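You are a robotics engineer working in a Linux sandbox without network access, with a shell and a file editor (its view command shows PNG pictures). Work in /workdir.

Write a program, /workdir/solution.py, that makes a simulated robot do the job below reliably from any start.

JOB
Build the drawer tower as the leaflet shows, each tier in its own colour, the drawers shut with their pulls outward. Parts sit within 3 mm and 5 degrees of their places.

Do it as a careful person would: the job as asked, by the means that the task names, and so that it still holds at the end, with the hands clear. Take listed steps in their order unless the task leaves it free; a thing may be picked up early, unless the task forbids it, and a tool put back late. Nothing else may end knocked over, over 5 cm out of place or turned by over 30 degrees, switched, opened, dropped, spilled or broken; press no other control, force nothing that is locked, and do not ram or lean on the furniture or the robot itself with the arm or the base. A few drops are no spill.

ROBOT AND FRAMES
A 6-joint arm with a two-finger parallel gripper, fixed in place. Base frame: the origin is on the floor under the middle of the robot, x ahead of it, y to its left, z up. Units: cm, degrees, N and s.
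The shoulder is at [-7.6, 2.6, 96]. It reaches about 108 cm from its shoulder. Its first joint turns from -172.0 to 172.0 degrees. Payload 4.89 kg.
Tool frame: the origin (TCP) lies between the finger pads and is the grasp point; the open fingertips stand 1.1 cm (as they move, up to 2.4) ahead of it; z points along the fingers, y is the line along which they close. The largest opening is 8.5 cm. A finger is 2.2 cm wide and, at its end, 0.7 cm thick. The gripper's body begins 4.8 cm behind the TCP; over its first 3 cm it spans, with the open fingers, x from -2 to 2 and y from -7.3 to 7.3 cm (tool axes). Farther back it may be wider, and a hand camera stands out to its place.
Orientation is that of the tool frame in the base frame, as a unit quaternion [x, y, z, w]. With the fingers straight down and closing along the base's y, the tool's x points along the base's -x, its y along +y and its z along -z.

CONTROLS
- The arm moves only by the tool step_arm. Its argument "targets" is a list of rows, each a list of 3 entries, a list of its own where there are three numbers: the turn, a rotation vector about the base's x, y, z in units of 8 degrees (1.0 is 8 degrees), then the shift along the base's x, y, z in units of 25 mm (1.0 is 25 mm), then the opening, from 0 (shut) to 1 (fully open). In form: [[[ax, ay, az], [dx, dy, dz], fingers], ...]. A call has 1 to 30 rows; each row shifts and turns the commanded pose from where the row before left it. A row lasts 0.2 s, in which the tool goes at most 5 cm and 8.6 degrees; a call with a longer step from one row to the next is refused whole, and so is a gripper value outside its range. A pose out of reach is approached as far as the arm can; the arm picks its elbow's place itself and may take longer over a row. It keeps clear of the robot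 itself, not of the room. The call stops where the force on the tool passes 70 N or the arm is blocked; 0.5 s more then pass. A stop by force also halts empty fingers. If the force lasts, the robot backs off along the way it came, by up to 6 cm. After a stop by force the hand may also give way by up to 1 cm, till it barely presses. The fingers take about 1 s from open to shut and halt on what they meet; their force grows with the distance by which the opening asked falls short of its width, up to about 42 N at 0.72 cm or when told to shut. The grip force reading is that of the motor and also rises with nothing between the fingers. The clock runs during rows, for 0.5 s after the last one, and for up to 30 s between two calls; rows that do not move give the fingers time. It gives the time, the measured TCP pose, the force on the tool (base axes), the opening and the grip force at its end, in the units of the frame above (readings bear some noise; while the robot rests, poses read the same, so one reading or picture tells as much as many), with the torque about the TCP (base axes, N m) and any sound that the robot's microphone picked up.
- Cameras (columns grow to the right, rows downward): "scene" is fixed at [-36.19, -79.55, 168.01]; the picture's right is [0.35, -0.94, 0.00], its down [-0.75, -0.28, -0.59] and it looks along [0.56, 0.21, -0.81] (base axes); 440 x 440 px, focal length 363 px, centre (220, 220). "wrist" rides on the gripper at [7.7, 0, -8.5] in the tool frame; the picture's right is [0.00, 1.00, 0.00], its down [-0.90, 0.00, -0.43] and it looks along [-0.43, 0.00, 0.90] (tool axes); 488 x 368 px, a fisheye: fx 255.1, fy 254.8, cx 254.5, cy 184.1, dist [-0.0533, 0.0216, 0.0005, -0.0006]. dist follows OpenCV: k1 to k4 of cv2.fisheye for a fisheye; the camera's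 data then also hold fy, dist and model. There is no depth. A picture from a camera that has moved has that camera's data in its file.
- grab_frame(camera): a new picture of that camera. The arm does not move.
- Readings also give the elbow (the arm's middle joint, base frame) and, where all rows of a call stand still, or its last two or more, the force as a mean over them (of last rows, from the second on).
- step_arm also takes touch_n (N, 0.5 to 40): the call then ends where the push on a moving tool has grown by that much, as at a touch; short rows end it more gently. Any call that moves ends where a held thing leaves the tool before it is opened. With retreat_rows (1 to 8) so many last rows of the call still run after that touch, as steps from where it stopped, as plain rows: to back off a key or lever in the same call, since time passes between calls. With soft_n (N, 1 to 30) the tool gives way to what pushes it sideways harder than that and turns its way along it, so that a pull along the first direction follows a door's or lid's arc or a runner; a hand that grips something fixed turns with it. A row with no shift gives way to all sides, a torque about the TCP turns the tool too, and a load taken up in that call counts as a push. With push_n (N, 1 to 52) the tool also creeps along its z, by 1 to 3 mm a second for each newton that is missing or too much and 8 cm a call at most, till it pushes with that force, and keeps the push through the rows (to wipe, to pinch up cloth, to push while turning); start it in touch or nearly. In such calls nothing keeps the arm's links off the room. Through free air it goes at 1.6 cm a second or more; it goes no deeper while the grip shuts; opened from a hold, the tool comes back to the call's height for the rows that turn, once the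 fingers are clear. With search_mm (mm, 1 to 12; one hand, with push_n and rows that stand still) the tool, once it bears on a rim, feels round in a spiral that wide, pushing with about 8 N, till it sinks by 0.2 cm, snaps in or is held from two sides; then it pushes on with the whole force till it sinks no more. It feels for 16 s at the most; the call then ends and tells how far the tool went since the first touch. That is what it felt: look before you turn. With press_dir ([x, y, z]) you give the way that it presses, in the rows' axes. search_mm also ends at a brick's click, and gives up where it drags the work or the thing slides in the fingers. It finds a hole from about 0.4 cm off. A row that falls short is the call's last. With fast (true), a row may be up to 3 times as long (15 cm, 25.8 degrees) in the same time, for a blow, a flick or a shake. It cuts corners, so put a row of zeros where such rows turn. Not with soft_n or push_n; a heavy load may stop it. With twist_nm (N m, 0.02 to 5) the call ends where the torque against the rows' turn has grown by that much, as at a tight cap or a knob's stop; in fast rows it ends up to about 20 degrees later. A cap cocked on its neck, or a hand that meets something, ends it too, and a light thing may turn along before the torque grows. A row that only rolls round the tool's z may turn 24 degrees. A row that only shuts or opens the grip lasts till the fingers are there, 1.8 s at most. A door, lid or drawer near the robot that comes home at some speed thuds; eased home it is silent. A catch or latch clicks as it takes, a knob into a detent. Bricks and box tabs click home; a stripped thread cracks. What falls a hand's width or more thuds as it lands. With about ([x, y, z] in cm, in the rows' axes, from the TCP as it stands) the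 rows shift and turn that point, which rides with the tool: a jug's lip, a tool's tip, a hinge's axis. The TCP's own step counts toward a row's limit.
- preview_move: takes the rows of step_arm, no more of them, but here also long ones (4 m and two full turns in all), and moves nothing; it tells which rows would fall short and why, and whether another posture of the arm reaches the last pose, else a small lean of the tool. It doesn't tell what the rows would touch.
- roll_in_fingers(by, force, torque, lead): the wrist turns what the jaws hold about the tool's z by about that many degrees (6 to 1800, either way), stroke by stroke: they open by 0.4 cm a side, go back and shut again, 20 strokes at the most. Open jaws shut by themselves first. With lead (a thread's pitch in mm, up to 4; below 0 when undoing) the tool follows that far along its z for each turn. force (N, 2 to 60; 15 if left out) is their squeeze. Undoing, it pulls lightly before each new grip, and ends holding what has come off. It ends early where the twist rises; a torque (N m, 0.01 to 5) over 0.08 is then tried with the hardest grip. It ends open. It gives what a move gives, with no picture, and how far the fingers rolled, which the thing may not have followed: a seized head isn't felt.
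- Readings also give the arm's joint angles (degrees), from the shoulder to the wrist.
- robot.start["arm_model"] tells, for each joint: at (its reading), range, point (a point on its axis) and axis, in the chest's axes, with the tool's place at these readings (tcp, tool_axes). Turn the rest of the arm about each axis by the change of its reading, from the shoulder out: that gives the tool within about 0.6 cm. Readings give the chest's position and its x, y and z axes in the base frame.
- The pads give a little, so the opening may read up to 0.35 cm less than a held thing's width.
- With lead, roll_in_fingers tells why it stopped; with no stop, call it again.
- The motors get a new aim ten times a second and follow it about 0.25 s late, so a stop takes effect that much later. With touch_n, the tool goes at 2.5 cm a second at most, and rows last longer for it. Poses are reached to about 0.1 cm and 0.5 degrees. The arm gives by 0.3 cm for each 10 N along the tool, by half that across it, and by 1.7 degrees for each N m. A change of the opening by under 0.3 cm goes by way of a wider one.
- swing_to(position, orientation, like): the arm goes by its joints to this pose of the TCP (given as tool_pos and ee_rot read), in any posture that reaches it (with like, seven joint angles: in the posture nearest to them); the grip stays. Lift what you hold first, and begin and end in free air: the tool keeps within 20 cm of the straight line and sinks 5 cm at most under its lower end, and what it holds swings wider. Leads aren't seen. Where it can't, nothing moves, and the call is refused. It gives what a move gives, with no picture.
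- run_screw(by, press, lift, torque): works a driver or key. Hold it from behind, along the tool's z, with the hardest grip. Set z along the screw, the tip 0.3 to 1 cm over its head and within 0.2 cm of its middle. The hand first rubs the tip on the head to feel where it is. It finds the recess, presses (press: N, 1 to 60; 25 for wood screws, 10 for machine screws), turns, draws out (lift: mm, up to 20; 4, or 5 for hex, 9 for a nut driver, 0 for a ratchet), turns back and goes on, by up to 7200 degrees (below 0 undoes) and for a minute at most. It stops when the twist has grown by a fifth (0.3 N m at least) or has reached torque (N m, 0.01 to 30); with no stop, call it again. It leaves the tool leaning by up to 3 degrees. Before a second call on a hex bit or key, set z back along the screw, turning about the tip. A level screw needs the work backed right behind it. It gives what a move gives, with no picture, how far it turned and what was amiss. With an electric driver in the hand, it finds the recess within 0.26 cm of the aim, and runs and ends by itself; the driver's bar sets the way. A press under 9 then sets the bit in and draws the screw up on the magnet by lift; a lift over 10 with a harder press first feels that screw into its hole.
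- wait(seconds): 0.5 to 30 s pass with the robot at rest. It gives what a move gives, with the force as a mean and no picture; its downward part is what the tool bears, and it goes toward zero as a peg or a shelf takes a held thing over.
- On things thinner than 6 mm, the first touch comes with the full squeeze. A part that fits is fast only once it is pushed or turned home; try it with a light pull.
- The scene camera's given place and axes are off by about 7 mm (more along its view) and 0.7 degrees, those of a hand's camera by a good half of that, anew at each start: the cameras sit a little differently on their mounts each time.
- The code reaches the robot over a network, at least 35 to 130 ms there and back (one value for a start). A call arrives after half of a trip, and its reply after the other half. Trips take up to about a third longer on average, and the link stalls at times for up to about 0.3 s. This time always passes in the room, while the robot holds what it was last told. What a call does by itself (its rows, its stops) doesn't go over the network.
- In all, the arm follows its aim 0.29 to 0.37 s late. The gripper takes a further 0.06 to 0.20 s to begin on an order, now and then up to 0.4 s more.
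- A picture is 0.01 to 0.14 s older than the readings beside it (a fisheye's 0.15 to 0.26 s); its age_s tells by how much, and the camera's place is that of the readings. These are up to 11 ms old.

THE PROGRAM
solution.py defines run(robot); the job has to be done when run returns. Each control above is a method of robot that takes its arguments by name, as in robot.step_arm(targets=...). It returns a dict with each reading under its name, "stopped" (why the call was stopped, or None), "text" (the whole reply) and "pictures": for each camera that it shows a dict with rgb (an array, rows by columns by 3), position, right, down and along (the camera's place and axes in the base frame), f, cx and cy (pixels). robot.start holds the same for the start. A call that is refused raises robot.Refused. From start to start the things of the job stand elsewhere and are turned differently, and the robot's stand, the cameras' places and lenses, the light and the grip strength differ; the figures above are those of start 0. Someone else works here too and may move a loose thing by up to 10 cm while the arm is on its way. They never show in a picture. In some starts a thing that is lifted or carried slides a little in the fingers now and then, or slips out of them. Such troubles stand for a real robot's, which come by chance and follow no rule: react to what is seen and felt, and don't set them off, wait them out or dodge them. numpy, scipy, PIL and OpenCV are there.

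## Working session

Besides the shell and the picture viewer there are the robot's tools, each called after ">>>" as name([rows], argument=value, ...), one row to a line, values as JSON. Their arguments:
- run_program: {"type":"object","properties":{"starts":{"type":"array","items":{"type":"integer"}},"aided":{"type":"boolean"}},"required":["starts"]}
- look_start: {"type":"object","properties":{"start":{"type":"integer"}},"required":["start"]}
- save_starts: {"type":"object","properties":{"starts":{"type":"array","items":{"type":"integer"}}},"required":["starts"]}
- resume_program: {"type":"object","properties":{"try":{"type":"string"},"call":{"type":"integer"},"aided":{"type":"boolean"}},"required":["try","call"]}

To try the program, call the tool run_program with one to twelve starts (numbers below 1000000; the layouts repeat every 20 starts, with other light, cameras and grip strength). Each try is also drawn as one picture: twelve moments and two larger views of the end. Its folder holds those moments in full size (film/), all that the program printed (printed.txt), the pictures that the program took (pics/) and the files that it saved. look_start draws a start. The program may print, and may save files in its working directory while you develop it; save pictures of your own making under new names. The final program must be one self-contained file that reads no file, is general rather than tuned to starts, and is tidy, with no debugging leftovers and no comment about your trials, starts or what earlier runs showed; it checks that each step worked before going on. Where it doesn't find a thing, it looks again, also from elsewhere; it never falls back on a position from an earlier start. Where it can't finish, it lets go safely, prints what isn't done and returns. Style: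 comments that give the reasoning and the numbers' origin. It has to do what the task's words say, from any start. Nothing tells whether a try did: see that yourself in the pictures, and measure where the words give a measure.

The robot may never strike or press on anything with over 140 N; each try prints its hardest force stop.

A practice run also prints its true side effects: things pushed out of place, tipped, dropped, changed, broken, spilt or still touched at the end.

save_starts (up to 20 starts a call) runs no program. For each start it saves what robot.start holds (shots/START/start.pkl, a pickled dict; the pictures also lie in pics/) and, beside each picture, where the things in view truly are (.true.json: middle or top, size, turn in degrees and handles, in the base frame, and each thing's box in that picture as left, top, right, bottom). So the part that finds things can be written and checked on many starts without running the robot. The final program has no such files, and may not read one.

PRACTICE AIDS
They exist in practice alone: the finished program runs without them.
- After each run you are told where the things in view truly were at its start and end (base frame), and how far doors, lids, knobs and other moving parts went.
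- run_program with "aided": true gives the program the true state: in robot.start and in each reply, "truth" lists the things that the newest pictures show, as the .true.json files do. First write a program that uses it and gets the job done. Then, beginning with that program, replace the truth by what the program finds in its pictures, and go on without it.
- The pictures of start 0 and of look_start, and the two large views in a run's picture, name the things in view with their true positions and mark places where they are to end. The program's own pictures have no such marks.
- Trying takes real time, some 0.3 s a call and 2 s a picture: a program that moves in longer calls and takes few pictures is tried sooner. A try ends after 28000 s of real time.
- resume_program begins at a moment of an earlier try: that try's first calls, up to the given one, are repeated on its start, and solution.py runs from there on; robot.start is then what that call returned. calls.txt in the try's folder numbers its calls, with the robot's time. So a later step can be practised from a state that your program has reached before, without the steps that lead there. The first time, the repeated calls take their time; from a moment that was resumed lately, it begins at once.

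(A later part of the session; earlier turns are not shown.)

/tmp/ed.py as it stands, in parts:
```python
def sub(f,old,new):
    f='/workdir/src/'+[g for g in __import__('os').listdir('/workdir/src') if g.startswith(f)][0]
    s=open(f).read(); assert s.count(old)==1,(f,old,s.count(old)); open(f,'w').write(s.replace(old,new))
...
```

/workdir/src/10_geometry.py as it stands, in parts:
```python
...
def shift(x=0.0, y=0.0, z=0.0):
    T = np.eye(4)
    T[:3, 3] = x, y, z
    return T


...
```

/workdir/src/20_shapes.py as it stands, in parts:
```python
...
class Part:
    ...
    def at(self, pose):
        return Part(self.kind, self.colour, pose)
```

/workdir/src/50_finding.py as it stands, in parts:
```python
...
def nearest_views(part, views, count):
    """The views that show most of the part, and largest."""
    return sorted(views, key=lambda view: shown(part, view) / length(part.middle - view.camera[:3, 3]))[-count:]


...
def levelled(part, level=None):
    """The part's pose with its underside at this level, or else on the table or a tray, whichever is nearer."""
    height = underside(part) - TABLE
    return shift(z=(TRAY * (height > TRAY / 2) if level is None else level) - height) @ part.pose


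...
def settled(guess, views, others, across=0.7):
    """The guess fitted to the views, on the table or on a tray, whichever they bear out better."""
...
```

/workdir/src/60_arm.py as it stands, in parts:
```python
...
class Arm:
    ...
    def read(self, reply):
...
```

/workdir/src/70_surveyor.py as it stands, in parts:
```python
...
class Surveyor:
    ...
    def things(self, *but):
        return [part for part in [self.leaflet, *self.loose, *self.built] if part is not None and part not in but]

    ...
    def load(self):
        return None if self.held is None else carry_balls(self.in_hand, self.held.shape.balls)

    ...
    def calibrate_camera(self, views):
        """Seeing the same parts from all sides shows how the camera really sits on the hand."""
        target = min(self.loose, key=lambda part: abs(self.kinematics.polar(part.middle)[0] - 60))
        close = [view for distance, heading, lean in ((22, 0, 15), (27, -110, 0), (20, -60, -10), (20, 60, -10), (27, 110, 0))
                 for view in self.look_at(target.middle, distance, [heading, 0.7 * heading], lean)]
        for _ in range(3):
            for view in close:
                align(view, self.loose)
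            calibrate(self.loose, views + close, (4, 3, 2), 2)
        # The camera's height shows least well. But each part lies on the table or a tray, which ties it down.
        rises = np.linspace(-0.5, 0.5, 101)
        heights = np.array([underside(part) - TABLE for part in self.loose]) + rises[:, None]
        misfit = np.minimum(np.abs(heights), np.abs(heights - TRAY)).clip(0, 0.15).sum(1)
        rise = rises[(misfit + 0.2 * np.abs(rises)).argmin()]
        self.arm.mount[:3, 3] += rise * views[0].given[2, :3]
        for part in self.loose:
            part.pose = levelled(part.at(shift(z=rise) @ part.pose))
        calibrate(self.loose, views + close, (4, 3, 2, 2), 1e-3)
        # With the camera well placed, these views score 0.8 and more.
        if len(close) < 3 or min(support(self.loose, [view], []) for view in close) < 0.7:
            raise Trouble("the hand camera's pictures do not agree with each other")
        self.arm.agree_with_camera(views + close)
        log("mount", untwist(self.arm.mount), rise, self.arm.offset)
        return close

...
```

```bash
cd /workdir; cat src/75_planner.py src/90_run.py; sed -n 1,230p src/80_builder.py
```

```text
# ---------------------------------------------------------------------------
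# Choosing grips and places.
# ---------------------------------------------------------------------------

class Planner(Surveyor):
    def free_line(self, pose, way, gap, things, margin=0.15):
        """Is there room for the hand at the pose and on the straight way from it?"""
        return all(self.paths.room(shift(*way * share) @ pose, gap, things, enough=margin) >= margin
                   for share in np.linspace(0, 1, int(length(way) / 1.2) + 2))

    def hover_over(self, part, grip):
        """The pose from which the part is looked at last: the fingertips are 3.5 cm above it."""
        grasp = part.pose @ grip.taking
        top = carry(part.pose, part.shape.corners)[:, 2].max()
        return shift(z=top + 3.5 - carry(grasp, [0, 0, tip_ahead(grip.width)])[2]) @ grasp

    def can_take(self, part, grip, things):
        grasp = part.pose @ grip.taking
        if self.kinematics.joints(grasp) is None:
            return False
        hover = self.hover_over(part, grip)
        # The fingers' links have corners that the balls leave out, and must not brush the tower.
        swept = [carry_balls(blend(grasp, hover, share), hand_balls(round(grip.open, 1))) for share in np.linspace(0, 1, 7)]
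        return (self.paths.room(hover, max(grip.open, PEEP), things) > 1.0
                and (part in self.built or clearance(np.vstack(swept), self.built) > 1.0)
                and self.free_line(grasp, hover[:3, 3] - grasp[:3, 3], grip.open, things, margin=0.3)
                and self.paths.room(grasp, grip.open, [part]) > 0.1)

    def can_lower(self, part, grip, goal, things):
        return self.free_line(goal @ grip.tool, np.array([0, 0, HEADROOM]), grip.width + LET_GO, things)

    def left_out(self, grip, goal, things):
        """How far a drawer must still stand out when the hand lets go; None if it would tip out then."""
        for out in (2.8, 3.3, 3.8):
            if self.free_line(goal @ shift(y=-out) @ grip.tool, -8 * goal[:3, 1], grip.width + LET_GO, things, 0.3):
                return out
        return None

    def can_build(self, part, grip, goal, things):
        if part.kind == "small drawer":     # held across its front end, with the camera looking at the tower
            return (grip.width > 5 and grip.tool[1, 0] < 0 and grip.tool[1, 3] < -2
                    and self.left_out(grip, goal, things) is not None)
        return self.can_lower(part, grip, goal, things)

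    def way_round(self, part, grip, goal, can_put, things):
        """The goal, or one alike, at which the part can be put with this grip; None if there is none."""
        ways = [way for way in (goal @ turn(z=yaw) for yaw in ALIKE.get(part.kind, [0]))
                if self.kinematics.joints(way @ grip.tool) is not None and can_put(part, grip, way, things)]
        # The wrist nearest to its middle has the camera on the robot's side.
        return min(ways, key=lambda way: abs(self.kinematics.joints(way @ grip.tool)[5]), default=None)

    def plan(self, parts, goal, can_put, but=(), also=()):
        """The best of the parts, a grip that serves both to take it and to put it at the goal, and that goal."""
        options = [(grip.cost + 1.5 * self.failed.count(grip) + self.kinematics.polar(part.middle)[0] / 100, part, grip)
                   for part in parts for grip in grips_for(part.kind)]
        for _, part, grip in sorted(options, key=lambda option: option[0]):
            if self.kinematics.joints(part.pose @ grip.taking) is not None:
                things = [*self.things(part, *but), *also]
                way = self.way_round(part, grip, goal, can_put, things)
                if way is not None and self.can_take(part, grip, things):
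                    return part, grip, way
        return None

    def open_places(self, part, cost_of, widest=180, farthest=86):
        """Poses in which the part would stand on a bare surface, clear of everything, cheapest first.

        They face the robot to within `widest` degrees. About 63 cm off the hub, the arm has most choice.
        """
        others = self.things(part)
        depth = bare_spots(self.survey, self.kinematics.spot(65, self.ahead, 0), 50, self.surveyed, [*self.vacated, part])
        radius, bearing, askew = (axis.ravel() for axis in np.meshgrid(
            np.arange(48, farthest, 1.5), self.ahead + np.arange(-42, 42, 1.2), np.arange(-widest, widest + 1, 15)))
        low, high = part.shape.low, part.shape.high
        outline = (np.linspace(low[0], high[0], 8)[:, None] + 1j * np.linspace(low[1], high[1], 6)).ravel()
        middles = complex(*self.kinematics.hub[:2]) + radius * np.exp(1j * np.radians(bearing))
        yaws = bearing - 90 + askew
        points = middles[:, None] + outline * np.exp(1j * np.radians(yaws))[:, None]
        margin = depth(np.dstack([points.real, points.imag])).min(1)
        costs = (cost_of(np.c_[middles.real, middles.imag]) + np.abs(radius - 63) / 4 + np.abs(askew) / 12
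                 - 1.5 * np.minimum(margin, 3))
        left = margin > 0.4
        while left.any():
            best = np.where(left, costs, np.inf).argmin()
            pose = shift(middles[best].real, middles[best].imag, TABLE) @ turn(z=yaws[best])
            balls = carry_balls(pose, part.shape.balls)
            left[best] = False
            if clearance(balls, others) > 1.5 and clearance(balls, [self.leaflet], 10) >= 10:
                log("place", left.sum(), round(costs[best], 1), radius[best], round(bearing[best]), askew[best], round(margin[best], 1))
                yield shift(z=TABLE - underside(part.at(pose))) @ pose
                left &= (np.abs(middles - middles[best]) > 2.5) | (np.abs(askew - askew[best]) > 15)

    @property
    def workplace(self):
        """Where the tower stands, or else would best stand."""
        return self.tower[:2, 3] if self.built else self.kinematics.spot(63, self.ahead, 0)[:2]

    def resting_places(self, part):
        """Places to stand a part aside: where it or its like stood, or in the open but not near the tower."""
        former = [old.pose for old in self.vacated[::-1] if old.kind == part.kind and tilt_of(old.pose) < 3
                  and (in_rack(old) or part.kind not in RACKED) and not any(clash(old, thing, 0) for thing in self.things(part))]
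        if part.kind in RACKED:
            return iter(former)

        def cost_of(spots):
            apart = np.minimum(25, np.linalg.norm(spots - self.workplace, axis=1))
            return np.linalg.norm(spots - part.middle[:2], axis=1) / 12 - apart / 2
        return itertools.chain(former[:1], itertools.islice(self.open_places(part, cost_of), 60))

    def tower_sites(self, base):
        """Places for the base: facing the robot, near where it lies and far from the parts that come last."""
        late = np.array([part.middle[:2] for part in self.loose if part.kind in ("small drawer", "cup")]).reshape(-1, 2)
        sides = sorted((part for part in self.loose if (part.kind, part.colour) == STEPS[1][:2]),
                       key=lambda part: self.kinematics.polar(part.middle))

        def cost_of(spots):
            return (np.maximum(0, 22 - np.linalg.norm(spots[:, None] - late, axis=2)).sum(1) / 4
                    + np.maximum(0, np.linalg.norm(spots - base.middle[:2], axis=1) - 15) / 2)

        # Beyond 82 cm the arm could not lower the upper deck.
        sites = list(itertools.islice(self.open_places(base, cost_of, 30, 80), 40))
        # The first sides stand at the rack's far end, where few grips reach. Those grips must serve here too.
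        yield from (site for site in sites if all(
            self.plan([side], site @ shift(z=-FEET) @ place, self.can_build, [base, *sides[:i]], [base.at(site)])
            for i, side in enumerate(sides) for _, _, place in STEPS[1:3]))
        yield from sites


def run(robot):
    builder = Builder(robot)
    try:
        builder.build()
        print("The tower is built and its drawers are shut.")
    except Trouble as trouble:
        undone = [f"{colour} {kind}" for kind, colour, _ in STEPS[len(builder.built):]]
        print(f"Stopped: {trouble}. Not done: {', '.join(undone) or 'shutting the drawers'}.")
    try:
        builder.withdraw()
    except (Trouble, robot.Refused) as trouble:
        print(f"The hand could not be taken away: {trouble}.")
# ---------------------------------------------------------------------------
# Handling the parts.
# ---------------------------------------------------------------------------

class Builder(Planner):
    def pick(self, part, grip):
        arm = self.arm
        # A part that has been found at the same place again and again is there, even if it shows poorly from close by.
        expected, enough = part.pose, max(0.42, BORNE_OUT - 0.06 * len(self.failed))
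        self.failed.append(grip)
        arm.set_fingers(max(grip.open, PEEP))
        self.go(self.hover_over(part, grip))
        if not self.refit(part, [self.look()], enough) or abs(between(expected, part.pose)[5]) > 10:
            raise Trouble(f"the {part} does not stand as it was last seen")
        self.reach_for(part, grip)
        self.close_on(part, grip)
        self.failed.clear()
        self.loose.remove(part)
        self.vacated.append(part.at(part.pose))
        if part.kind not in RACKED:
            self.measure_held(resting=True)
        arm.line(shift(z=LIFT[part.kind]) @ arm.aim, stride=1.0, rest=2)
        log("  lifted", arm.gap, arm.force, arm.reply["time"])
        self.measure_held()

    def reach_for(self, part, grip):
        """From over the part, feel down until it is between the fingers."""
        arm, above = self.arm, shift(z=-2.5) @ self.hover_over(part, grip)
        arm.set_fingers(grip.open)
        arm.line(above, rest=1)
        arm.settle(above, within=0.07)
        way = between(arm.pose, part.pose @ grip.taking)[2]
        if not arm.line(shift(z=way) @ arm.aim, stride=0.5, rest=1, touch_n=5):
            arm.line(shift(z=5) @ arm.aim)
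            raise Trouble(f"the fingers met something on their way down to the {part}")

    def close_on(self, part, grip, tipped=True):
        """The fingers centre the part and square it to themselves; in their own plane it stays as it was."""
        arm = self.arm
        off = untwist(inverse(arm.pose) @ part.pose @ (grip.taking if tipped else grip.tool))
        arm.set_fingers(0)
        arm.follow([], 2)
        log("  gripped", arm.gap, arm.reply["finger_force"], arm.force, off)
        if abs(arm.gap - grip.width) > min(0.4, grip.width / 2):
            arm.set_fingers(grip.open)
            raise Trouble(f"the fingers did not close on the {part}")
        self.in_hand = self.as_taken = twist(off * (1, 0, 1, 0, 1, 0)) @ inverse(grip.tool)
        self.held, self.grip, arm.holding = part, grip, grip.width

    def release(self):
        arm, part = self.arm, self.held
        part.pose = arm.pose @ self.in_hand
        self.held = None
        arm.set_fingers(self.grip.width + LET_GO)
        arm.follow([], 1)
        return part

    def rise_from(self, part):
        """Straight up out of the part, to where it can be seen between the fingers."""
        arm = self.arm
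        rise = between(arm.pose, self.hover_over(part, self.grip))[2] + 1
        arm.line(shift(z=min(rise, HEADROOM)) @ arm.aim, stride=1.0)
        arm.set_fingers(WIDEST if self.paths.room(arm.pose, WIDEST, self.things()) > 0.8 else arm.opening)
        arm.follow([], 1)
        return self.look()

    def lower(self, depth, force):
        """Down by up to this much. True if the push has grown by `force` before that."""
        return not self.arm.line(shift(z=-depth) @ self.arm.aim, stride=0.2 if depth < 2.5 else 0.35, touch_n=force)

    def set_down(self, goal):
        """Put the held part on the table or a tray, by feel."""
        self.go(shift(z=3) @ goal @ inverse(self.in_hand))
        self.measure_held()
        self.arm.line(shift(z=TRAY + 0.7) @ goal @ inverse(self.in_hand), stride=0.5, touch_n=4)
        self.lower(TRAY + 1.5, 2.5)
        part = self.release()
        part.pose = levelled(part.at(shift(*part.pose[:3, 3]) @ turn(z=yaw_of(part.pose))))
        self.loose.append(part)
        if not self.refit(part, [self.rise_from(part)]):
            raise Trouble(f"the {part} does not stand where it was put")

    # --- From above ---

    def vantages(self, over, parts):
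        """A held plate hides what is under it. These poses beside `over` leave most of the parts in view."""
        points = np.vstack([carry(part.pose, part.shape.points[::3]) for part in parts])

        def worth(tool):
            seen = self.held_view.imagined_from(tool).visible(points, [self.held.at(tool @ self.in_hand)])
            return seen.mean() - length(between(over, tool)) / 100
        return sorted((shift(x, y, 1) @ over for x, y in itertools.product(range(-12, 13, 3), repeat=2)), key=worth)[:-12:-1]

    def sight(self, place):
        """Bring the held part near its place and measure both in one picture, so that the camera's errors cancel."""
        kind = self.held.kind
        # A side would come within 1 mm of the back wall, so it keeps outboard while it is below its top.
        outboard = shift(0.6 * np.sign(place[0, 3]) if kind == "side" else 0)
        over = shift(z=LEAD_IN[kind] + 1.5) @ self.datum(kind, place) @ outboard @ place @ inverse(self.in_hand)
        hovers = self.vantages(over, self.tier_at(place)[1:]) if kind in ("deck", "top") else []
        self.go(next((hover for hover in hovers if self.way_to(hover)), over))
        goal = self.datum(kind, place, [self.measure_held()]) @ place
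        if kind in ("side", "deck", "top"):     # else they end at the back of their play, which adds up over six joints
            goal = shift(*-0.05 * self.tower[:3, 1]) @ goal
        if hovers:
            self.arm.line(shift(z=LEAD_IN[kind] + 3) @ goal @ inverse(self.in_hand), stride=2.0, rest=2)
            self.measure_held()
        return goal

    def square_up(self, goal):
        """Stand a side that has slid on its tabs, just beside their slots, and grip it anew."""
        arm, part, beside = self.arm, self.held, goal @ shift(0, 0.7, LEAD_IN["side"])
        arm.line(shift(z=0.7) @ beside @ inverse(self.in_hand), stride=0.3, rest=1, touch_n=3)
        if self.lower(1.8, 2.5):
            standing = untwist(inverse(beside) @ arm.pose @ self.in_hand)
            log("  stood", standing)
            part.pose = beside @ shift(y=standing[1])
            arm.set_fingers(self.grip.width + 0.5)      # so little that it cannot fall over
            arm.line(part.pose @ self.grip.tool, stride=0.3, rest=2, touch_n=4)
            self.close_on(part, self.grip, tipped=False)
        arm.line(shift(z=0.6) @ arm.aim, stride=0.5, rest=2)
        self.measure_held()
        if self.slid:       # a slide that is only imagined would make it seem home when it stands on its tabs
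            self.in_hand = self.as_taken

    def back_off(self, ready):
        """Up from what the held part has met, to see whether that has moved it in the fingers."""
        self.arm.line(shift(z=max(0, between(self.arm.pose, ready)[2]) + 0.7) @ self.arm.aim, stride=0.5, rest=2)
        self.measure_held()

    def feel_in(self, goal):
        """Lower the held part to this pose. If it meets something on the way, raise it again and say False."""
        arm, depth, home = self.arm, LEAD_IN[self.held.kind], goal @ inverse(self.in_hand)
        target = ready = shift(z=depth + 0.3) @ home
        for _ in range(3 * arm.line(ready, stride=0.5, rest=1, touch_n=4)):
            arm.settle(target)
            self.lower(between(home, arm.pose)[2] + 0.8, 4)
            log("  seat", untwist(inverse(goal) @ arm.pose @ self.in_hand), arm.gap)
            if between(home, arm.pose)[2] < min(depth / 2, 1.2):
                return True
            # The joints lag unevenly as they start, so it may have strayed. It now barely presses and can be slid over.
            target = shift(z=between(ready, arm.pose)[2] + 0.03) @ ready
            if length(between(arm.pose, target)[:2]) < 0.06:
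                break
        self.back_off(ready)
        return False

    def ease_in(self, goal):
        """The same for the wide drawer, which has only 1 mm to spare on each side.

        It dips its left edge between the sides and moves over to the left one, which leaves room for the right
        edge. It comes down 7 mm ahead of the back wall, and is slid back just above the floor.
        """
        arm = self.arm
        way = [goal @ shift(x, y, z) @ turn(y=roll) @ inverse(self.in_hand) for x, y, z, roll in (
            (0.13, -0.7, WALL + 0.7, -3), (0.13, -0.7, WALL, -3), (-0.17, -0.7, WALL, -3), (-0.17, -0.7, WALL - 0.7, 0),
            (0, -0.7, WALL - 1.2, 0), (0, -0.7, 0.6, 0), (0, 0, 0.6, 0))]
        for pose in way:
            if not arm.line(pose, stride=0.3, rest=1, touch_n=3):
                log("  seat", untwist(inverse(goal) @ arm.pose @ self.in_hand), arm.gap)
                self.back_off(way[0])
                return False
            arm.settle(pose, 0.07, 0.1)
            log("  eased", untwist(inverse(goal) @ arm.pose @ self.in_hand), arm.force)
        self.lower(1.2, 3)
        log("  seat", untwist(inverse(goal) @ arm.pose @ self.in_hand), arm.gap)
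        return True

    def insert(self, approach):
        """Put the held part into the pose that `approach` brings it over, and let go. The tabs' chamfers
        catch an error of 1.5 mm, so where it does not go in, places that far around are tried."""
        kind = self.held.kind
        for radius, angles in ((0.15, (90, 270, 0, 180)), (0.2, (45, 225, 135, 315)), (0.32, range(0, 360, 45))):
            goal = approach()
            for count, aside in enumerate([(0, 0), (0, 0), *(radius * turn(z=angle)[:2, 0] for angle in angles)]):
                if kind == "side" and (count == 2 or self.slid):
                    self.square_up(goal)
                if (self.ease_in if kind == "wide drawer" else self.feel_in)(goal @ shift(*aside)):
                    part = self.release()
                    part.pose = goal
                    return part
        raise Trouble(f"the {self.held} does not go in")

    def seat(self, place):
        part = self.insert(lambda: self.sight(place))
        part.place = place
        self.built.append(part)
        view = self.rise_from(part)
        if part.kind == "divider":      # seen edge-on, it would look the same if it stood up at one end
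            self.arm.line(shift(*-2 * place[0, 3] * self.tower[:3, 0]) @ self.arm.aim, rest=2)
            view = self.look()
        self.check_built(part, [view])

    def lay_down(self, goal):
        def approach():
            self.go(shift(z=LEAD_IN[self.held.kind] + 1.5) @ goal @ inverse(self.in_hand))
            self.measure_held()
            return goal

        if self.held.kind not in RACKED:
            return self.set_down(goal)
        self.loose.append(self.insert(approach))
        self.rise_from(self.loose[-1])

    # --- From the front ---

    def thread(self, goal, outward, out):
        """Push the held drawer on till it stands `out` or catches on the tower's front; returns how far it stands out.

        Its back passes the sides' front edges at 9.45 cm and the start of the deck's middle rib at 8.9 cm.
        Between these it is eased outward, away from the rib, as it can no longer catch on the side.
        """
        arm, way = self.arm, goal[:3, 1]

        def push(by, stride):
            arm.line(shift(*way * by) @ arm.aim, stride, rest=1, touch_n=2.5)
            log("  slid", untwist(inverse(goal) @ arm.pose @ self.in_hand), arm.force, bool(arm.stopped))
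            return -untwist(inverse(goal) @ arm.pose @ self.in_hand)[1]

        left = push(1.1, 0.15)
        for _ in range(4):
            if 8.55 < left < 9.35:
                arm.line(shift(*outward * 0.11 - way * max(0, 9.2 - left)) @ arm.aim, stride=0.15, rest=1)
                left = push(max(left, 9.2) - 8.3, 0.15)
        for _ in range(3):
            if BALANCED < left < 8.55:
                left = push(left - out, 0.4)
        return left

    def slide_in(self, place):
```

```bash
cd /workdir; sed -n 231,480p src/80_builder.py; cat dev/hook.py dev/ed.py
```

```text
        """Put the held drawer most of the way into its opening, let go, and push it shut."""
        arm = self.arm
        out = self.left_out(self.grip, self.tower @ place, self.things()) or 3.8
        # Right before the tower the hand hides it, so it is measured from farther off.
        goal = self.datum("small drawer", place, self.face_tower(place[2, 3] + 2)) @ place
        way, outward = goal[:3, 1], goal[:3, 0] * np.sign(place[0, 3])
        self.go(goal @ shift(0, -11, 0.25) @ inverse(self.in_hand))
        # It has about 1 mm to spare on each side, and 2 mm above and below when it is 0.24 cm up.
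        for inward, up in ((0.05, 0.27), (0.17, 0.38), (0.05, 0.45), (0.1, 0.12), (-0.08, 0.3), (0.28, 0.3), (0.1, 0.6)):
            self.measure_held()
            ready = shift(*outward * -inward) @ goal @ shift(0, -10.3, up) @ inverse(self.in_hand)
            arm.line(ready, stride=0.5, rest=1)
            arm.settle(ready, upright=0.06)
            left = self.thread(goal, outward, out)
            if left < BALANCED:
                break
            arm.line(shift(*way * (left - 11)) @ arm.aim, stride=0.5, rest=2)
        else:
            raise Trouble(f"the {self.held} catches on the tower")
        arm.line(shift(z=-0.15) @ arm.aim)
        part = self.release()
        part.pose, part.place = goal @ shift(y=-left), place
        self.built.append(part)
        arm.line(shift(*way * -4.5) @ arm.aim, stride=1.0)
        self.shut(part)
        self.check_built(part, self.face_tower(place[2, 3] + 2))

    def shut(self, drawer):
        """Push on the drawer's pull with the shut fingers until it is home."""
        arm, goal, way = self.arm, self.tower @ drawer.place, self.tower[:3, 1]
        out = -untwist(inverse(goal) @ drawer.pose)[1]
        # The front edge of the fingertips passes 0.4 cm under the pull, which ends 5.97 cm from the middle.
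        home = goal @ shift(0, -5.97 + 0.1, 1.88) @ pointing(90, 20) @ shift(1.1, 0, -tip_ahead(0))
        before = shift(*way * -(out + 1.2)) @ home
        if length(between(arm.pose, before)[:3]) > 7:
            self.go(shift(*way * -3) @ before)
        arm.set_fingers(0)
        arm.line(before, stride=1.5, rest=1)
        arm.line(shift(*way * -0.6) @ home, stride=0.4, rest=1, touch_n=3)
        for _ in range(3):
            arm.line(shift(*way * (between(arm.pose, home)[:3] @ way)) @ arm.aim, stride=0.1, rest=1, touch_n=2)
            short = between(arm.pose, home)[:3] @ way
            log("  pushed", (arm.stopped or "")[:30], round(short, 2), arm.force)
            if short < 0.08:
                break
        drawer.pose = goal @ shift(y=-max(0, short))
        arm.line(shift(*way * -3) @ arm.aim, stride=1.0)

    # --- Checking ---

    def measure_error(self, part, views):
        """How far a built part is off its place (shift and turn), or None if it is not seen there.

        Edges of like colour are faint and easily mistaken, so its own place counts unless another is clearly better.
        """
        goal, others = self.datum(part.kind, part.place, views) @ part.place, self.things(part)
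        placed, astray = part.at(goal), part.at(part.pose)
        fit([placed], views, others, goal, (0.1, 0.15, 0.05, 0.2, 0.2, 0.6), reaches=(3, 2, 2))
        fit([astray], views, others, part.pose, (0.3, 0.3, 0.1, 1, 1, 2), (0.3, 0.6, 0, 0, 0, 1.5))
        trial = max(placed, astray, key=lambda trial: support([trial], views, others) + 0.08 * (trial is placed))
        error, score = untwist(inverse(goal) @ trial.pose), support([trial], views, others)
        log("  check", views[0].id, part, round(score, 2), error, "" if trial is placed else "ASTRAY %.2f" % support([placed], views, others))
        if score > 0.45 and "drawer" in part.kind:
            part.pose = goal @ twist(error * (1, 1, 0, 0, 0, 1))
        return error if score > 0.45 else None

    def check_built(self, part, views):
        """A part that two looks do not show in its place counts as loose again. Drawers may still stand out."""
        for second in (False, True):
            error = self.measure_error(part, self.face_tower(part.place[2, 3] + 2, 25) + views if second else views)
            if error is not None and (np.abs(error) < (0.3, 5 if "drawer" in part.kind else 0.3, 0.3, 4, 4, 4)).all():
                return
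        self.built.remove(part)
        if error is not None:
            part.pose = self.datum(part.kind, part.place) @ part.place @ twist(error)
            self.loose.append(part)
        raise Trouble(f"the {part} is not in its place")

    def inspect(self):
        """Work on the tower may have jarred a drawer, so see that all are shut."""
        for tier in range(3):
            drawers = [part for part in self.built if "drawer" in part.kind and abs(part.place[2, 3] - floor_of(tier)) < 1]
            for attempt in range(4):
                views = self.face_tower(floor_of(tier) + 2, (0, 25, -25, 0)[attempt])
                errors = [self.measure_error(part, views) for part in drawers]
                # Drawers are pushed to 1 mm, and within 3 mm they count as shut.
                ajar = [part for part, error in zip(drawers, errors) if error is None or error[1] < -0.2]
                if not ajar:
                    break
                for part in ajar:
                    self.shut(part)
            else:
                raise Trouble(f"the {ajar[0]} is not seen to be shut")

    def true_up(self):
        """Pushing the drawers in takes up the play of the six joints, all backward, by up to 3 mm in all.
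        So the fingers close on the top's rim where it ought to be, which draws it over the base again."""
        arm = self.arm
        base, top = (next(part for part in self.built if part.kind == kind) for kind in ("base", "top"))
        for last in (False, False, True):
            views = self.face_tower(floor_of(1) + 2)
            self.datum("deck", shift(z=floor_of(1)), views)
            seen = [part.at(part.pose) for part in (base, top)]
            for trial, part in zip(seen, (base, top)):
                fit([trial], views, self.things(part), trial.pose, (0.3, 0.3, 1e-3, 1e-3, 1e-3, 1), (0.35, 0.35, 0, 0, 0, 0), (3, 2, 2))
            lean = (inverse(seen[0].pose) @ seen[1].pose)[1, 3]
            log("  lean", views[0].id, untwist(inverse(seen[0].pose) @ seen[1].pose))
            grip = next((grip for grip in grips_for("top") if abs(grip.tool[1, 1]) > 0.9 and self.can_take(top, grip, self.things(top))), None)
            if last or abs(lean) < 0.12 or grip is None:
                return
            self.go(self.hover_over(top, grip))
            self.datum("cup", top.place @ shift(z=PLATE), [self.look()])
            self.reach_for(top.at(top.pose @ shift(y=-np.clip(lean, -0.25, 0.25))), grip)
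            arm.set_fingers(0)
            arm.follow([], 2)
            log("  trued", arm.gap, arm.force)
            arm.set_fingers(grip.open)
            arm.follow([], 1)
            arm.line(shift(z=5) @ arm.aim, stride=1.0)

    # --- The steps ---

    def site_base(self, base):
        for site in self.tower_sites(base):
            plan = self.plan([base], site, self.can_lower)
            if plan:
                self.pick(*plan[:2])
                self.set_down(site)
                self.loose.remove(base)
                base.place = STEPS[0][2]
                self.built.append(base)
                return
        drawers = sorted((part for part in self.loose if part.kind == "small drawer"),
                         key=lambda part: length(part.middle[:2] - self.workplace))
        if not any(self.restage([drawer]) for drawer in drawers):
            raise Trouble("there is no free place for the base")

    def restage(self, parts, goal=None):
        """Stand one of the parts in the open: out of the way, or turned so that one grip serves from there
        to the goal. False if there is no way to."""
        for spot in self.resting_places(parts[0]):
            if goal is None or self.plan([parts[0].at(spot)], goal, self.can_build, but=parts[:1]):
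                plan = self.plan(parts, spot, self.can_lower)
                if plan:
                    self.pick(*plan[:2])
                    self.lay_down(plan[2])
                    return True
        return False

    def add(self, kind, colour, place):
        parts = [part for part in self.loose if (part.kind, part.colour) == (kind, colour)]
        if not parts:
            raise Trouble(f"no {colour} {kind} was found")
        if kind == "base":
            return self.site_base(parts[0])
        goal = self.datum(kind, place) @ place
        plan = self.plan(parts, goal, self.can_build)
        # A grip that has failed twice is only tried again if there is no other way.
        if (plan is None or self.failed.count(plan[1]) >= 2) and self.restage(parts, goal):
            return
        if plan is None:
            raise Trouble(f"the {parts[0]} cannot be reached")
        part, grip, way = plan
        log("plan", part, round(grip.cost, 1), self.kinematics.joints(part.pose @ grip.taking), self.kinematics.joints(way @ grip.tool))
        self.pick(part, grip)
        (self.slide_in if kind == "small drawer" else self.seat)(place @ inverse(goal) @ way)

    # --- When something has gone wrong ---

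    def put_aside(self):
        """Put the held part back into its rack, or down in the open, so that it can be taken anew."""
        for spot in self.resting_places(self.held):
            way = self.way_round(self.held, self.grip, spot, self.can_lower, self.things())
            if way is not None:
                return self.lay_down(way)
        raise Trouble(f"there is nowhere to put the {self.held}")

    def recover(self):
        """Empty the hand and find out anew how things stand."""
        arm, spot = self.arm, self.arm.pose[:3, 3]
        if self.held and not arm.holding:
            self.held = None
            arm.set_fingers(self.grip.width + LET_GO)
        if self.paths.room(arm.pose, arm.gap, self.things(), self.load(), arm.joints) < 1:
            arm.line(shift(z=4) @ arm.pose, stride=0.5, touch_n=8)
        if self.held:
            self.put_aside()
        if len(self.built) > 1:
            place = STEPS[min(len(self.built), len(STEPS) - 1)][2]
            views = self.face_tower(place[2, 3], 25) + self.face_tower(place[2, 3], -25)
            self.measure_built(self.tier_at(place), self.built, views)
        if len(self.built) == 1:    # someone may have moved the bare base
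            base = self.built[0]
            if not self.refit(base, self.look_at(base.middle, 26, [0, 30, -30])):
                self.vacated.append(self.built.pop())
                self.look_around(base.middle)
        self.look_around(spot)
        self.search()

    def persist(self, action, mend):
        """Carry out the action; after trouble, mend things and try again."""
        for attempt in range(TRIES):
            try:
                if attempt:
                    mend()
                return action()
            except (Trouble, self.robot.Refused) as trouble:
                print(f"Trouble: {trouble}.")
                log("TROUBLE", trouble, "call", self.robot.n, self.arm.reply["time"])
                note(self, "t%02d%d.st" % (len(self.built), attempt))
        raise Trouble(f"{TRIES} tries in a row failed")

    def build(self):
        if not self.surveyed:
            self.persist(self.take_stock, lambda: None)
        for _ in range(3 * len(STEPS)):     # a part may have to be stood aside first
            if len(self.built) == len(STEPS):
                note(self, "s18.st")
                self.persist(self.inspect, lambda: None)
                return self.persist(self.true_up, lambda: None)
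            log("STEP", len(self.built), STEPS[len(self.built)][:2], self.arm.reply["time"], "call", self.robot.n)
            note(self, "s%02d.st" % len(self.built))
            self.persist(lambda: self.add(*STEPS[len(self.built)]), self.recover)
        raise Trouble("the work does not get on")

    def withdraw(self):
        """Lay down what is still held, and take the hand away."""
        arm = self.arm
        if arm.holding:
            spot = next(self.resting_places(self.held), None)
            if spot is not None:
                self.go(shift(*(spot - arm.pose @ self.in_hand)[:2, 3]) @ arm.pose)
            self.lower(arm.pose[2, 3] - TABLE, 3)
            self.release()
            arm.line(shift(z=8) @ arm.aim, stride=1.0)
        self.held = None
        if self.leaflet:
            self.go(shift(*self.kinematics.spot(48, self.ahead, 108)) @ pointing(self.ahead))


TRIES = 7




import pickle, os, time as _time
np.set_printoptions(precision=2,suppress=True,linewidth=170)
_look=Builder.look; _n=[0]
def _l(self):
    v=_look(self); _n[0]+=1
    pickle.dump((v.lens,v.tool,self.arm.gap,self.arm.mount.copy(),[(p.kind,p.colour,p.pose) for p in self.things()+([self.held] if self.held else [])],self.robot.__dict__.get('truth'),self.held is not None and (self.grip.width,self.grip.tool)),open('v%03d.pk'%_n[0],'wb')); v.id=_n[0]
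    return v
Builder.look=_l
class Counted:
    def __init__(s,r,n=0): s.r=r; s.n=n; s.start=r.start; s.Refused=r.Refused
    def __getattr__(s,k):
        f=getattr(s.r,k)
        def g(**a):
            s.n+=1; r=f(**a)
            if k=='grab_frame': s.truth=r.get('truth')
            return r
        return g
class _P(pickle.Pickler):
    def persistent_id(s,o):
        if isinstance(o,Counted): return 'robot'
        if isinstance(o,Shape): return [k for k,v in SHAPES.items() if v is o][0]
        if isinstance(o,type) and o.__name__ in globals() and globals()[o.__name__] is o: return 'class '+o.__name__
        if isinstance(o,np.ndarray) and o.dtype==np.float32 and o.ndim==3: return 'image'
def save_state(b,name):
    _P(open(name,'wb')).dump((b,_n[0],b.robot.n))
def load_state(name,robot):
    r=Counted(robot)
    class U(pickle.Unpickler):
        def persistent_load(s,k):
            return r if k=='robot' else None if k=='image' else globals()[k[6:]] if k.startswith('class ') else SHAPES[k]
    b,_n[0],r.n=U(open(name,'rb')).load()
    for v in b.survey: v.image=View(v.lens,v.mount).image
    b.failed=[]
    b.__dict__.pop('views',None); b.__dict__.setdefault('sweeps',1); b.__dict__.setdefault('slid',False); b.__dict__.setdefault('grip',None); b.__dict__.setdefault('failed',[]); b.__dict__.setdefault('as_taken',b.in_hand)
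    return b
def note(b,name): save_state(b,name)
RESUME=None
_run=run
def run(robot):
    global Builder
    if RESUME:
        b=load_state(RESUME,robot); real=Builder
        def once(r):
            global Builder
            Builder=real
            if os.path.basename(RESUME)[0]=='t':
                try: b.recover()
                except Trouble as t: print('recover:',t); log('TROUBLE in recover',t)
            return b
        Builder=once; _run(b.robot)
    else: _run(Counted(robot))
def sub(f,old,new):
    f='/workdir/src/'+[g for g in __import__('os').listdir('/workdir/src') if g.startswith(f)][0]
    s=open(f).read(); assert s.count(old)==1,(f,old,s.count(old)); open(f,'w').write(s.replace(old,new))
def span(f,a,b,new):
    f='/workdir/src/'+[g for g in __import__('os').listdir('/workdir/src') if g.startswith(f)][0]
    s=open(f).read(); i=s.index(a); j=s.index(b,i) if b else len(s); open(f,'w').write(s[:i]+new+s[j:])
```

```bash
cd /workdir; cat /tmp/x.py; cat dev/sim.py; cat dev/lib.py; cat dev/off.py; ls runs | tail -5; ls st2
```

```text
# survey offline on saved views of 1109 and 1030
exec(open('/workdir/dev/off.py').read())
for run in sys.argv[1:]:
    b=state('runs/%s/s00.st'%run); b.arm.mount[:]=np.eye(4)
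    vs=[loadv('runs/%s/v%03d.pk'%(run,i),b.arm.mount) for i in range(1,14)]
    views,close=vs[:8],vs[8:]; b.loose=[]
    for _ in range(2):
        if set(b.lacking()) & {e[:2] for e in KIT[:5]}:
            b.find_missing(b.whole_chart(views,.5),KIT[:5]); calibrate(b.loose,views,(6,5,4,3,2),2)
    print([(str(p),p.middle.round(1).tolist(),round(judge(p,nearest_views(p,views,4),b.things(p)),2)) for p in b.loose])
    it=iter(close); b.look_at=lambda *a: [next(it)]
    b.calibrate_camera(views); print([round(underside(p),2) for p in b.loose])
# offline dry run of the job's planning: a teleporting robot, perfect perception
exec(open('/workdir/dev/off.py').read())
VERB='-v' in sys.argv
def log(*a):
    if VERB or a[0] in('TROUBLE',): print(*a)
def note(*a): pass
class Fake:
    Refused=ZeroDivisionError
    def __init__(s,b): s.b=b; s.n=0; s.t=0; s.pose=b.arm.pose.copy(); s.gap=b.arm.gap; s.worst=[]; s.grab=None
    def step_arm(s,targets,touch_n=None,**k):
        b=s.b; s.n+=1; stop=None
        for r,d,g in targets:
            assert length(d)*2.5<=5 and length(r)*8<=8.6,(r,d)
            new=nudged(s.pose,np.r_[np.array(d)*2.5,np.array(r)*8])
            if touch_n and b.held is not None and s.floor is not None and (new@b.in_hand)[2,3]<s.floor-.02:
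                stop='touched as much as was asked'; break
            q=b.kinematics.joints(new)
            if q is None: print('  UNREACHABLE row',new[:3,3],b.arm.joints,sys._getframe(2).f_code.co_name,sys._getframe(3).f_code.co_name)
            else: s.q=q
            s.pose=new; s.t+=max(.2,length(d)*2.5/2.5 if touch_n else 0)
            s.gap=g*WIDEST if g>0 or s.grab is None else s.grab
            rm=b.paths.room(new,max(s.gap,0),[p for p in b.things() if p is not s.target],None,s.q,0.3)
            if rm<0.05: s.worst.append((round(rm,2),len(b.built),sys._getframe(2).f_code.co_name,sys._getframe(3).f_code.co_name))
        s.t+=.7
        return {'stopped':stop,'text':'','time':s.t,'tool_pos':s.pose[:3,3]-b.arm.offset,'ee_rot':Rotation.from_matrix(s.pose[:3,:3]).as_quat(),'finger_gap':s.gap,'finger_force':0,'force':[0,0,0],'joint angles':np.insert(s.q,2,0)}
class V: id=0
class Dry(Builder):
    def look(s):
        if s.held is not None: s.held.pose=s.arm.pose@s.in_hand
        return V()
    def refit(s,p,v,e=0): return True
    def measure_held(s,resting=0): s.held_view=s.survey[0]; return s.look()
    def measure_built(s,*a): pass
    def measure_error(s,p,v): return np.zeros(6)
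    def pick(s,p,g):
        s.robot.grab=g.width; s.robot.target=p; s.robot.floor=None; s.picks.append(round(g.cost,1)); super().pick(p,g); s.robot.grab=g.width
    def set_down(s,goal):
        s.robot.floor=goal[2,3]; s.picks[-1]=(s.picks[-1],); super().set_down(goal); s.robot.floor=None
    def feel_in(s,goal):
        s.robot.floor=goal[2,3]; r=super().feel_in(goal); s.robot.floor=None; return r
    def shut(s,d): s.robot.grab=None; s.robot.target=d; super().shut(d)
    def true_up(s):
        top=s.built[12]; g=next((g for g in grips_for('top') if abs(g.tool[1,1])>.9 and s.can_take(top,g,s.things(top))),None); s.picks.append('true %s'%(g and g.cost))
        if g: s.go(s.hover_over(top,g))
    def recover(s): raise Trouble('no recovery offline')
TRIES=1
def dry(n,prep=None):
    t0=time.time(); b=state('st2/%d.st'%n); b.kinematics.limits[2,0]=10; b.__class__=Dry; b.picks=[]
    b.robot=b.arm.robot=r=Fake(b); r.floor=r.target=None; r.q=b.arm.joints; b.arm.aim=b.arm.pose
    if prep: prep(b)
    try: b.build(); b.withdraw(); res='ok'
    except Trouble as t: res='FAILED at %d'%len(b.built)
    site=(np.round(b.kinematics.polar(b.tower[:3,3]))-[0,round(b.ahead)],round(wrap(yaw_of(b.tower)+90-b.kinematics.polar(b.tower[:3,3])[1]))) if b.built else None
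    print(n,res,site,'robot s',round(r.t),'cpu',round(time.time()-t0),str(b.picks).replace('np.float64',''),sorted(set(r.worst))[:3],flush=True)
    im,px,ch=topmap(b)
    for p in b.vacated: outline(im,px,p,(0,255,0))
    for p in b.built[:1]+b.built[13:14]: outline(im,px,p,(0,0,255))
    cv2.putText(im,str(n),(3,24),0,.9,(0,255,255),2); cv2.imwrite('/tmp/f%d.png'%n,im)
    return b
if __name__=='__main__':
    for n in [int(a) for a in sys.argv[1:] if a[0]!='-']: dry(n)
import os; os.environ['OMP_NUM_THREADS']='1'; os.environ['OPENBLAS_NUM_THREADS']='1'
import pickle,glob,json,time,sys
for _f in sorted(glob.glob('/workdir/src/*.py')): exec(compile(open(_f).read(),_f,'exec'))
np.set_printoptions(precision=2,suppress=True,linewidth=170)
def tp(r):
    T=shift(*r['tool_pos']); T[:3,:3]=Rotation.from_quat(r['ee_rot']).as_matrix(); return T
def loadv(f,mount=None):
    d=pickle.load(open(f,'rb'))
    if isinstance(d,dict): v=View(d['pictures']['wrist'],np.eye(4) if mount is None else mount,tp(d))
    else: v=View(d[0],d[3] if mount is None else mount,d[1],d[2])
    v.id=f[-6:-3]; v.name=f.split('/')[-1].split('.')[0]; return v
def ray(v,u,w):
    c=v.lens; K=np.array([[c['f'],0,c['cx']],[0,c['fy'],c['cy']],[0,0,1]])
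    x=cv2.fisheye.undistortPoints(np.array([[[u,w]]],float),K,np.array(c['dist']))[0,0]; r=v.camera[:3,:3]@[x[0],x[1],1]; return v.camera[:3,3],r/length(r)
def tri(rs):
    A=sum(np.eye(3)-np.outer(r,r) for o,r in rs); b=sum((np.eye(3)-np.outer(r,r))@o for o,r in rs); return np.linalg.solve(A,b)
def overlay(v,parts,sc=2,others=(),hand=False):
    im=cv2.resize(v.lens['rgb'][...,::-1],None,fx=sc,fy=sc,interpolation=cv2.INTER_CUBIC)
    for p in parts:
        e=Edges(v,[p],[q for q in [*parts,*others] if q is not p])
        if e.count:
            way,w=e.residuals(2)
            for u,ww in zip(e.uv,w/e.weight.clip(.01)): cv2.circle(im,tuple(np.round(((u+.5)*sc-.5)*16).astype(int)),12,(0,255,0) if ww>.5 else (0,200,255),-1,cv2.LINE_AA,4)
    if hand:
        for lo,hi in v.hand-[[[-.12],[.12]]]:
            uv,ok=v.project(carry(v.tool,np.array(list(itertools.product(*zip(lo,hi))))))
            cv2.polylines(im,[cv2.convexHull((uv*sc).astype(np.int32))],True,(0,0,255),1)
    cv2.putText(im,getattr(v,'name',''),(3,14),0,.5,(0,255,255),1)
    return im
def grid(ims,cols,out='/workdir/v/a.png'):
    ims=list(ims)
    while len(ims)%cols: ims.append(np.zeros_like(ims[0]))
    cv2.imwrite(out,np.vstack([np.hstack(ims[i:i+cols]) for i in range(0,len(ims),cols)]))
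# offline access to saved states
exec(open('/workdir/dev/lib.py').read())
exec(open('/workdir/dev/hook.py').read().replace('Builder.look=_l',''))
def log(*a): print(*a)
class R0:
    start=None; Refused=Exception
def state(f): return load_state(f,R0())
def topmap(b,cell=.25,z=TABLE):
    k=b.kinematics; mid=k.polar(b.leaflet.middle)[1]
    ch=Chart(b.survey,k.spot(70,mid,0),55,cell)
    size=ch.xy.shape[:2]; pts=np.c_[ch.xy.reshape(-1,2),np.full(np.prod(size),z)]
    tot=np.zeros(size+(3,)); W=np.zeros(size)
    for v,free in zip(ch.views,ch.free):
        uv,ins=v.project(pts); uv=uv.reshape(*size,2).astype(np.float32); seen=ins.reshape(size)*cv2.remap(free,uv,None,cv2.INTER_NEAREST)
        r=pts-v.camera[:3,3]; w=seen*(30*r[:,2]/(r**2).sum(1)).reshape(size)**8
        tot+=w[...,None]*v.colours(uv); W+=w
    im=(tot/(W[...,None]+1e-12)*255).clip(0,255).astype(np.uint8)[...,::-1].copy()
    def px(p): return tuple(np.round((np.asarray(p)[:2]-ch.xy[0,0])/cell).astype(int)[::-1].tolist())
    return im,px,ch
def outline(im,px,p,col):
    c=carry(p.pose,p.shape.corners); cv2.polylines(im,[cv2.convexHull(np.array([px(q) for q in c]))],True,col,1)
046_start1107
046_start1108
046_start1109
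046_start1110
046_start1111
0.st
1.st
10.st
11.st
12.st
13.st
14.st
15.st
16.st
17.st
18.st
19.st
2.st
22.st
3.st
4.st
5.st
6.st
7.st
8.st
9.st
```

```bash
cd /workdir; cat > /tmp/e4.py <<'E'
exec(open('/workdir/dev/ed.py').read())
sub('70','''            part.pose = levelled(part.at(shift(z=rise) @ part.pose))
''','''            part.pose = settled(part, nearest_views(part, views + close, 5), self.things(part)).pose
''')
E
python /tmp/e4.py; time python /tmp/x.py 046_start1109 046_start1100 046_start1103 046_start1105
```

```text
[('pink base', [42.6, -61.7, 78.1], np.float64(0.97)), ('blue top', [44.5, -35.7, 76.6], np.float64(0.83)), ('blue deck', [57.0, -45.7, 78.3], np.float64(0.92)), ('white deck', [54.3, -26.7, 77.7], np.float64(0.74)), ('pink wide drawer', [30.5, -50.1, 77.3], np.float64(0.91))]
mount [-0.09 -0.21  0.72 -0.48  0.01  0.05] 0.020000000000000018 [-0.02 -0.05  0.  ]
[np.float64(75.0), np.float64(75.5), np.float64(75.48), np.float64(75.5), np.float64(75.06)]
[('pink base', [34.7, -65.9, 77.7], np.float64(0.95)), ('blue top', [40.8, -40.6, 76.6], np.float64(0.92)), ('blue deck', [61.9, -45.3, 78.1], np.float64(0.94)), ('white deck', [50.8, -32.2, 78.1], np.float64(0.92)), ('pink wide drawer', [51.8, -53.8, 77.5], np.float64(0.92))]
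mount [ 0.2  -0.26 -0.34 -0.22 -0.19 -0.19] -0.010000000000000009 [ 0.02 -0.06  0.  ]
[np.float64(74.98), np.float64(75.49), np.float64(75.5), np.float64(75.52), np.float64(75.5)]
[('pink base', [54.3, -67.7, 77.8], np.float64(0.95)), ('blue top', [55.4, -38.9, 76.7], np.float64(0.92)), ('blue deck', [76.8, -42.1, 78.2], np.float64(0.93)), ('white deck', [64.7, -29.8, 78.2], np.float64(0.88)), ('pink wide drawer', [67.3, -51.3, 77.6], np.float64(0.91))]
mount [ 0.22 -0.13  0.19 -0.2   0.06 -0.03] -0.03999999999999998 [-0.02 -0.04  0.  ]
[np.float64(74.98), np.float64(75.49), np.float64(75.51), np.float64(75.51), np.float64(75.5)]
[('pink base', [35.4, -54.2, 77.5], np.float64(0.91)), ('blue top', [49.3, -35.0, 76.4], np.float64(0.88)), ('blue deck', [70.7, -38.0, 77.9], np.float64(0.91)), ('white deck', [58.6, -25.8, 78.0], np.float64(0.87)), ('pink wide drawer', [61.4, -47.3, 77.3], np.float64(0.8))]
mount [ 0.41  0.27 -0.41 -0.05 -0.57  0.08] 0.020000000000000018 [-0.04 -0.02  0.  ]
[np.float64(74.99), np.float64(75.5), np.float64(75.51), np.float64(75.54), np.float64(75.5)]
real	0m51.608s
user	0m50.896s
sys	0m0.428s
```

```bash
cd /workdir; ls shots/9 shots/1009 shots/1029 2>/dev/null; python - <<'E'
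import json,glob
for s in (9,1009,1029):
  for f in glob.glob('/workdir/shots/%d/**/*scene*.true.json'%s,recursive=True):
    d=json.load(open(f))
    for t in (d if isinstance(d,list) else d.get('things',d)): print(s,str(t)[:170])
  break
E
ls runs/046_start1109 | head -30; cat runs/046_start1109/printed.txt | head -30
```

```text
shots/1009:
pics
start.pkl

shots/1029:
pics
start.pkl

shots/9:
pics
start.pkl
9 {'name': 'tower base', 'centre': [42.5, -61.9, 77.8], 'size': [14.3, 10.0, 5.5], 'yaw': -90.0, 'tilt': 0, 'foot_top_z': [75.0, 80.5], 'box': [176, 151, 239, 200]}
9 {'name': 'side panel', 'centre': [26.0, -91.0, 78.6], 'size': [0.9, 10.0, 6.0], 'yaw': 135.0, 'tilt': 0, 'foot_top_z': [75.6, 81.6], 'box': [302, 221, 338, 265]}
9 {'name': 'side panel', 'centre': [23.4, -88.5, 78.6], 'size': [0.9, 10.0, 6.0], 'yaw': 135.0, 'tilt': 0, 'foot_top_z': [75.6, 81.6], 'box': [290, 228, 325, 273]}
9 {'name': 'wide drawer', 'centre': [30.5, -50.3, 77.1], 'size': [12.0, 10.7, 4.2], 'yaw': -134.0, 'tilt': 0, 'foot_top_z': [75.0, 79.2], 'box': [122, 175, 181, 232]}
9 {'name': 'divider', 'centre': [10.8, -75.9, 77.3], 'size': [0.3, 8.6, 3.7], 'yaw': 135.0, 'tilt': 0, 'foot_top_z': [75.5, 79.2], 'box': [227, 272, 252, 309]}
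9 {'name': 'divider', 'centre': [8.7, -73.8, 77.3], 'size': [0.3, 8.6, 3.7], 'yaw': 135.0, 'tilt': 0, 'foot_top_z': [75.5, 79.2], 'box': [215, 279, 240, 316]}
9 {'name': 'deck', 'centre': [53.9, -27.1, 78.2], 'size': [14.3, 10.0, 5.3], 'yaw': -47.0, 'tilt': 0, 'foot_top_z': [75.5, 80.8], 'box': [67, 104, 128, 154]}
9 {'name': 'side panel', 'centre': [20.9, -85.9, 78.6], 'size': [0.9, 10.0, 6.0], 'yaw': 135.0, 'tilt': 0, 'foot_top_z': [75.6, 81.6], 'box': [277, 235, 312, 280]}
9 {'name': 'side panel', 'centre': [18.3, -83.4, 78.6], 'size': [0.9, 10.0, 6.0], 'yaw': 135.0, 'tilt': 0, 'foot_top_z': [75.6, 81.6], 'box': [264, 242, 298, 289]}
9 {'name': 'small drawer', 'centre': [44.4, -95.7, 77.1], 'size': [5.8, 10.7, 4.2], 'yaw': 27.0, 'tilt': 0, 'foot_top_z': [75.0, 79.2], 'box': [317, 175, 365, 209]}
9 {'name': 'small drawer', 'centre': [27.5, -74.6, 77.6], 'size': [5.8, 10.7, 4.2], 'yaw': 135.0, 'tilt': 0, 'foot_top_z': [75.5, 79.7], 'box': [227, 207, 272, 255]}
9 {'name': 'deck', 'centre': [57.0, -45.9, 78.2], 'size': [14.3, 10.0, 5.3], 'yaw': -132.0, 'tilt': 0, 'foot_top_z': [75.5, 80.8], 'box': [136, 105, 193, 158]}
9 {'name': 'side panel', 'centre': [15.8, -80.8, 78.6], 'size': [0.9, 10.0, 6.0], 'yaw': 135.0, 'tilt': 0, 'foot_top_z': [75.6, 81.6], 'box': [251, 250, 284, 296]}
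9 {'name': 'side panel', 'centre': [13.2, -78.3, 78.6], 'size': [0.9, 10.0, 6.0], 'yaw': 135.0, 'tilt': 0, 'foot_top_z': [75.6, 81.6], 'box': [237, 257, 270, 305]}
9 {'name': 'small drawer', 'centre': [21.4, -68.6, 77.6], 'size': [5.8, 10.7, 4.2], 'yaw': 135.0, 'tilt': 0, 'foot_top_z': [75.5, 79.7], 'box': [195, 222, 240, 272]}
9 {'name': 'small drawer', 'centre': [15.3, -62.5, 77.6], 'size': [5.8, 10.7, 4.2], 'yaw': 135.0, 'tilt': 0, 'foot_top_z': [75.5, 79.7], 'box': [160, 239, 206, 291]}
calls.txt
film
film.png
log.txt
pics
printed.txt
s00.st
s01.st
s02.st
s03.st
s04.st
s05.st
s06.st
s07.st
s08.st
s09.st
s10.st
s11.st
s12.st
s13.st
s14.st
solution.py
t010.st
t070.st
t071.st
t080.st
t120.st
t121.st
t122.st
t123.st
Trouble: the pink side does not stand as it was last seen.
Trouble: the white deck is not seen where it was built.
Trouble: the white deck is not seen where it was built.
Trouble: no white side was found.
Trouble: the blue top does not stand as it was last seen.
Trouble: the fingers met something on their way down to the blue top.
Trouble: the fingers met something on their way down to the blue top.
Trouble: the fingers met something on their way down to the blue top.
Trouble: the white small drawer catches on the tower.
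Trouble: the white small drawer catches on the tower.
Trouble: the white small drawer catches on the tower.
Trouble: the white small drawer catches on the tower.
Trouble: the white small drawer catches on the tower.
Trouble: the white small drawer catches on the tower.
Trouble: the white small drawer catches on the tower.
Trouble: the white small drawer catches on the tower.
Trouble: the white small drawer does not stand as it was last seen.
Trouble: the white small drawer catches on the tower.
Trouble: the white small drawer catches on the tower.
Stopped: 7 tries in a row failed. Not done: white small drawer, blue small drawer, blue small drawer, pink cup.
```

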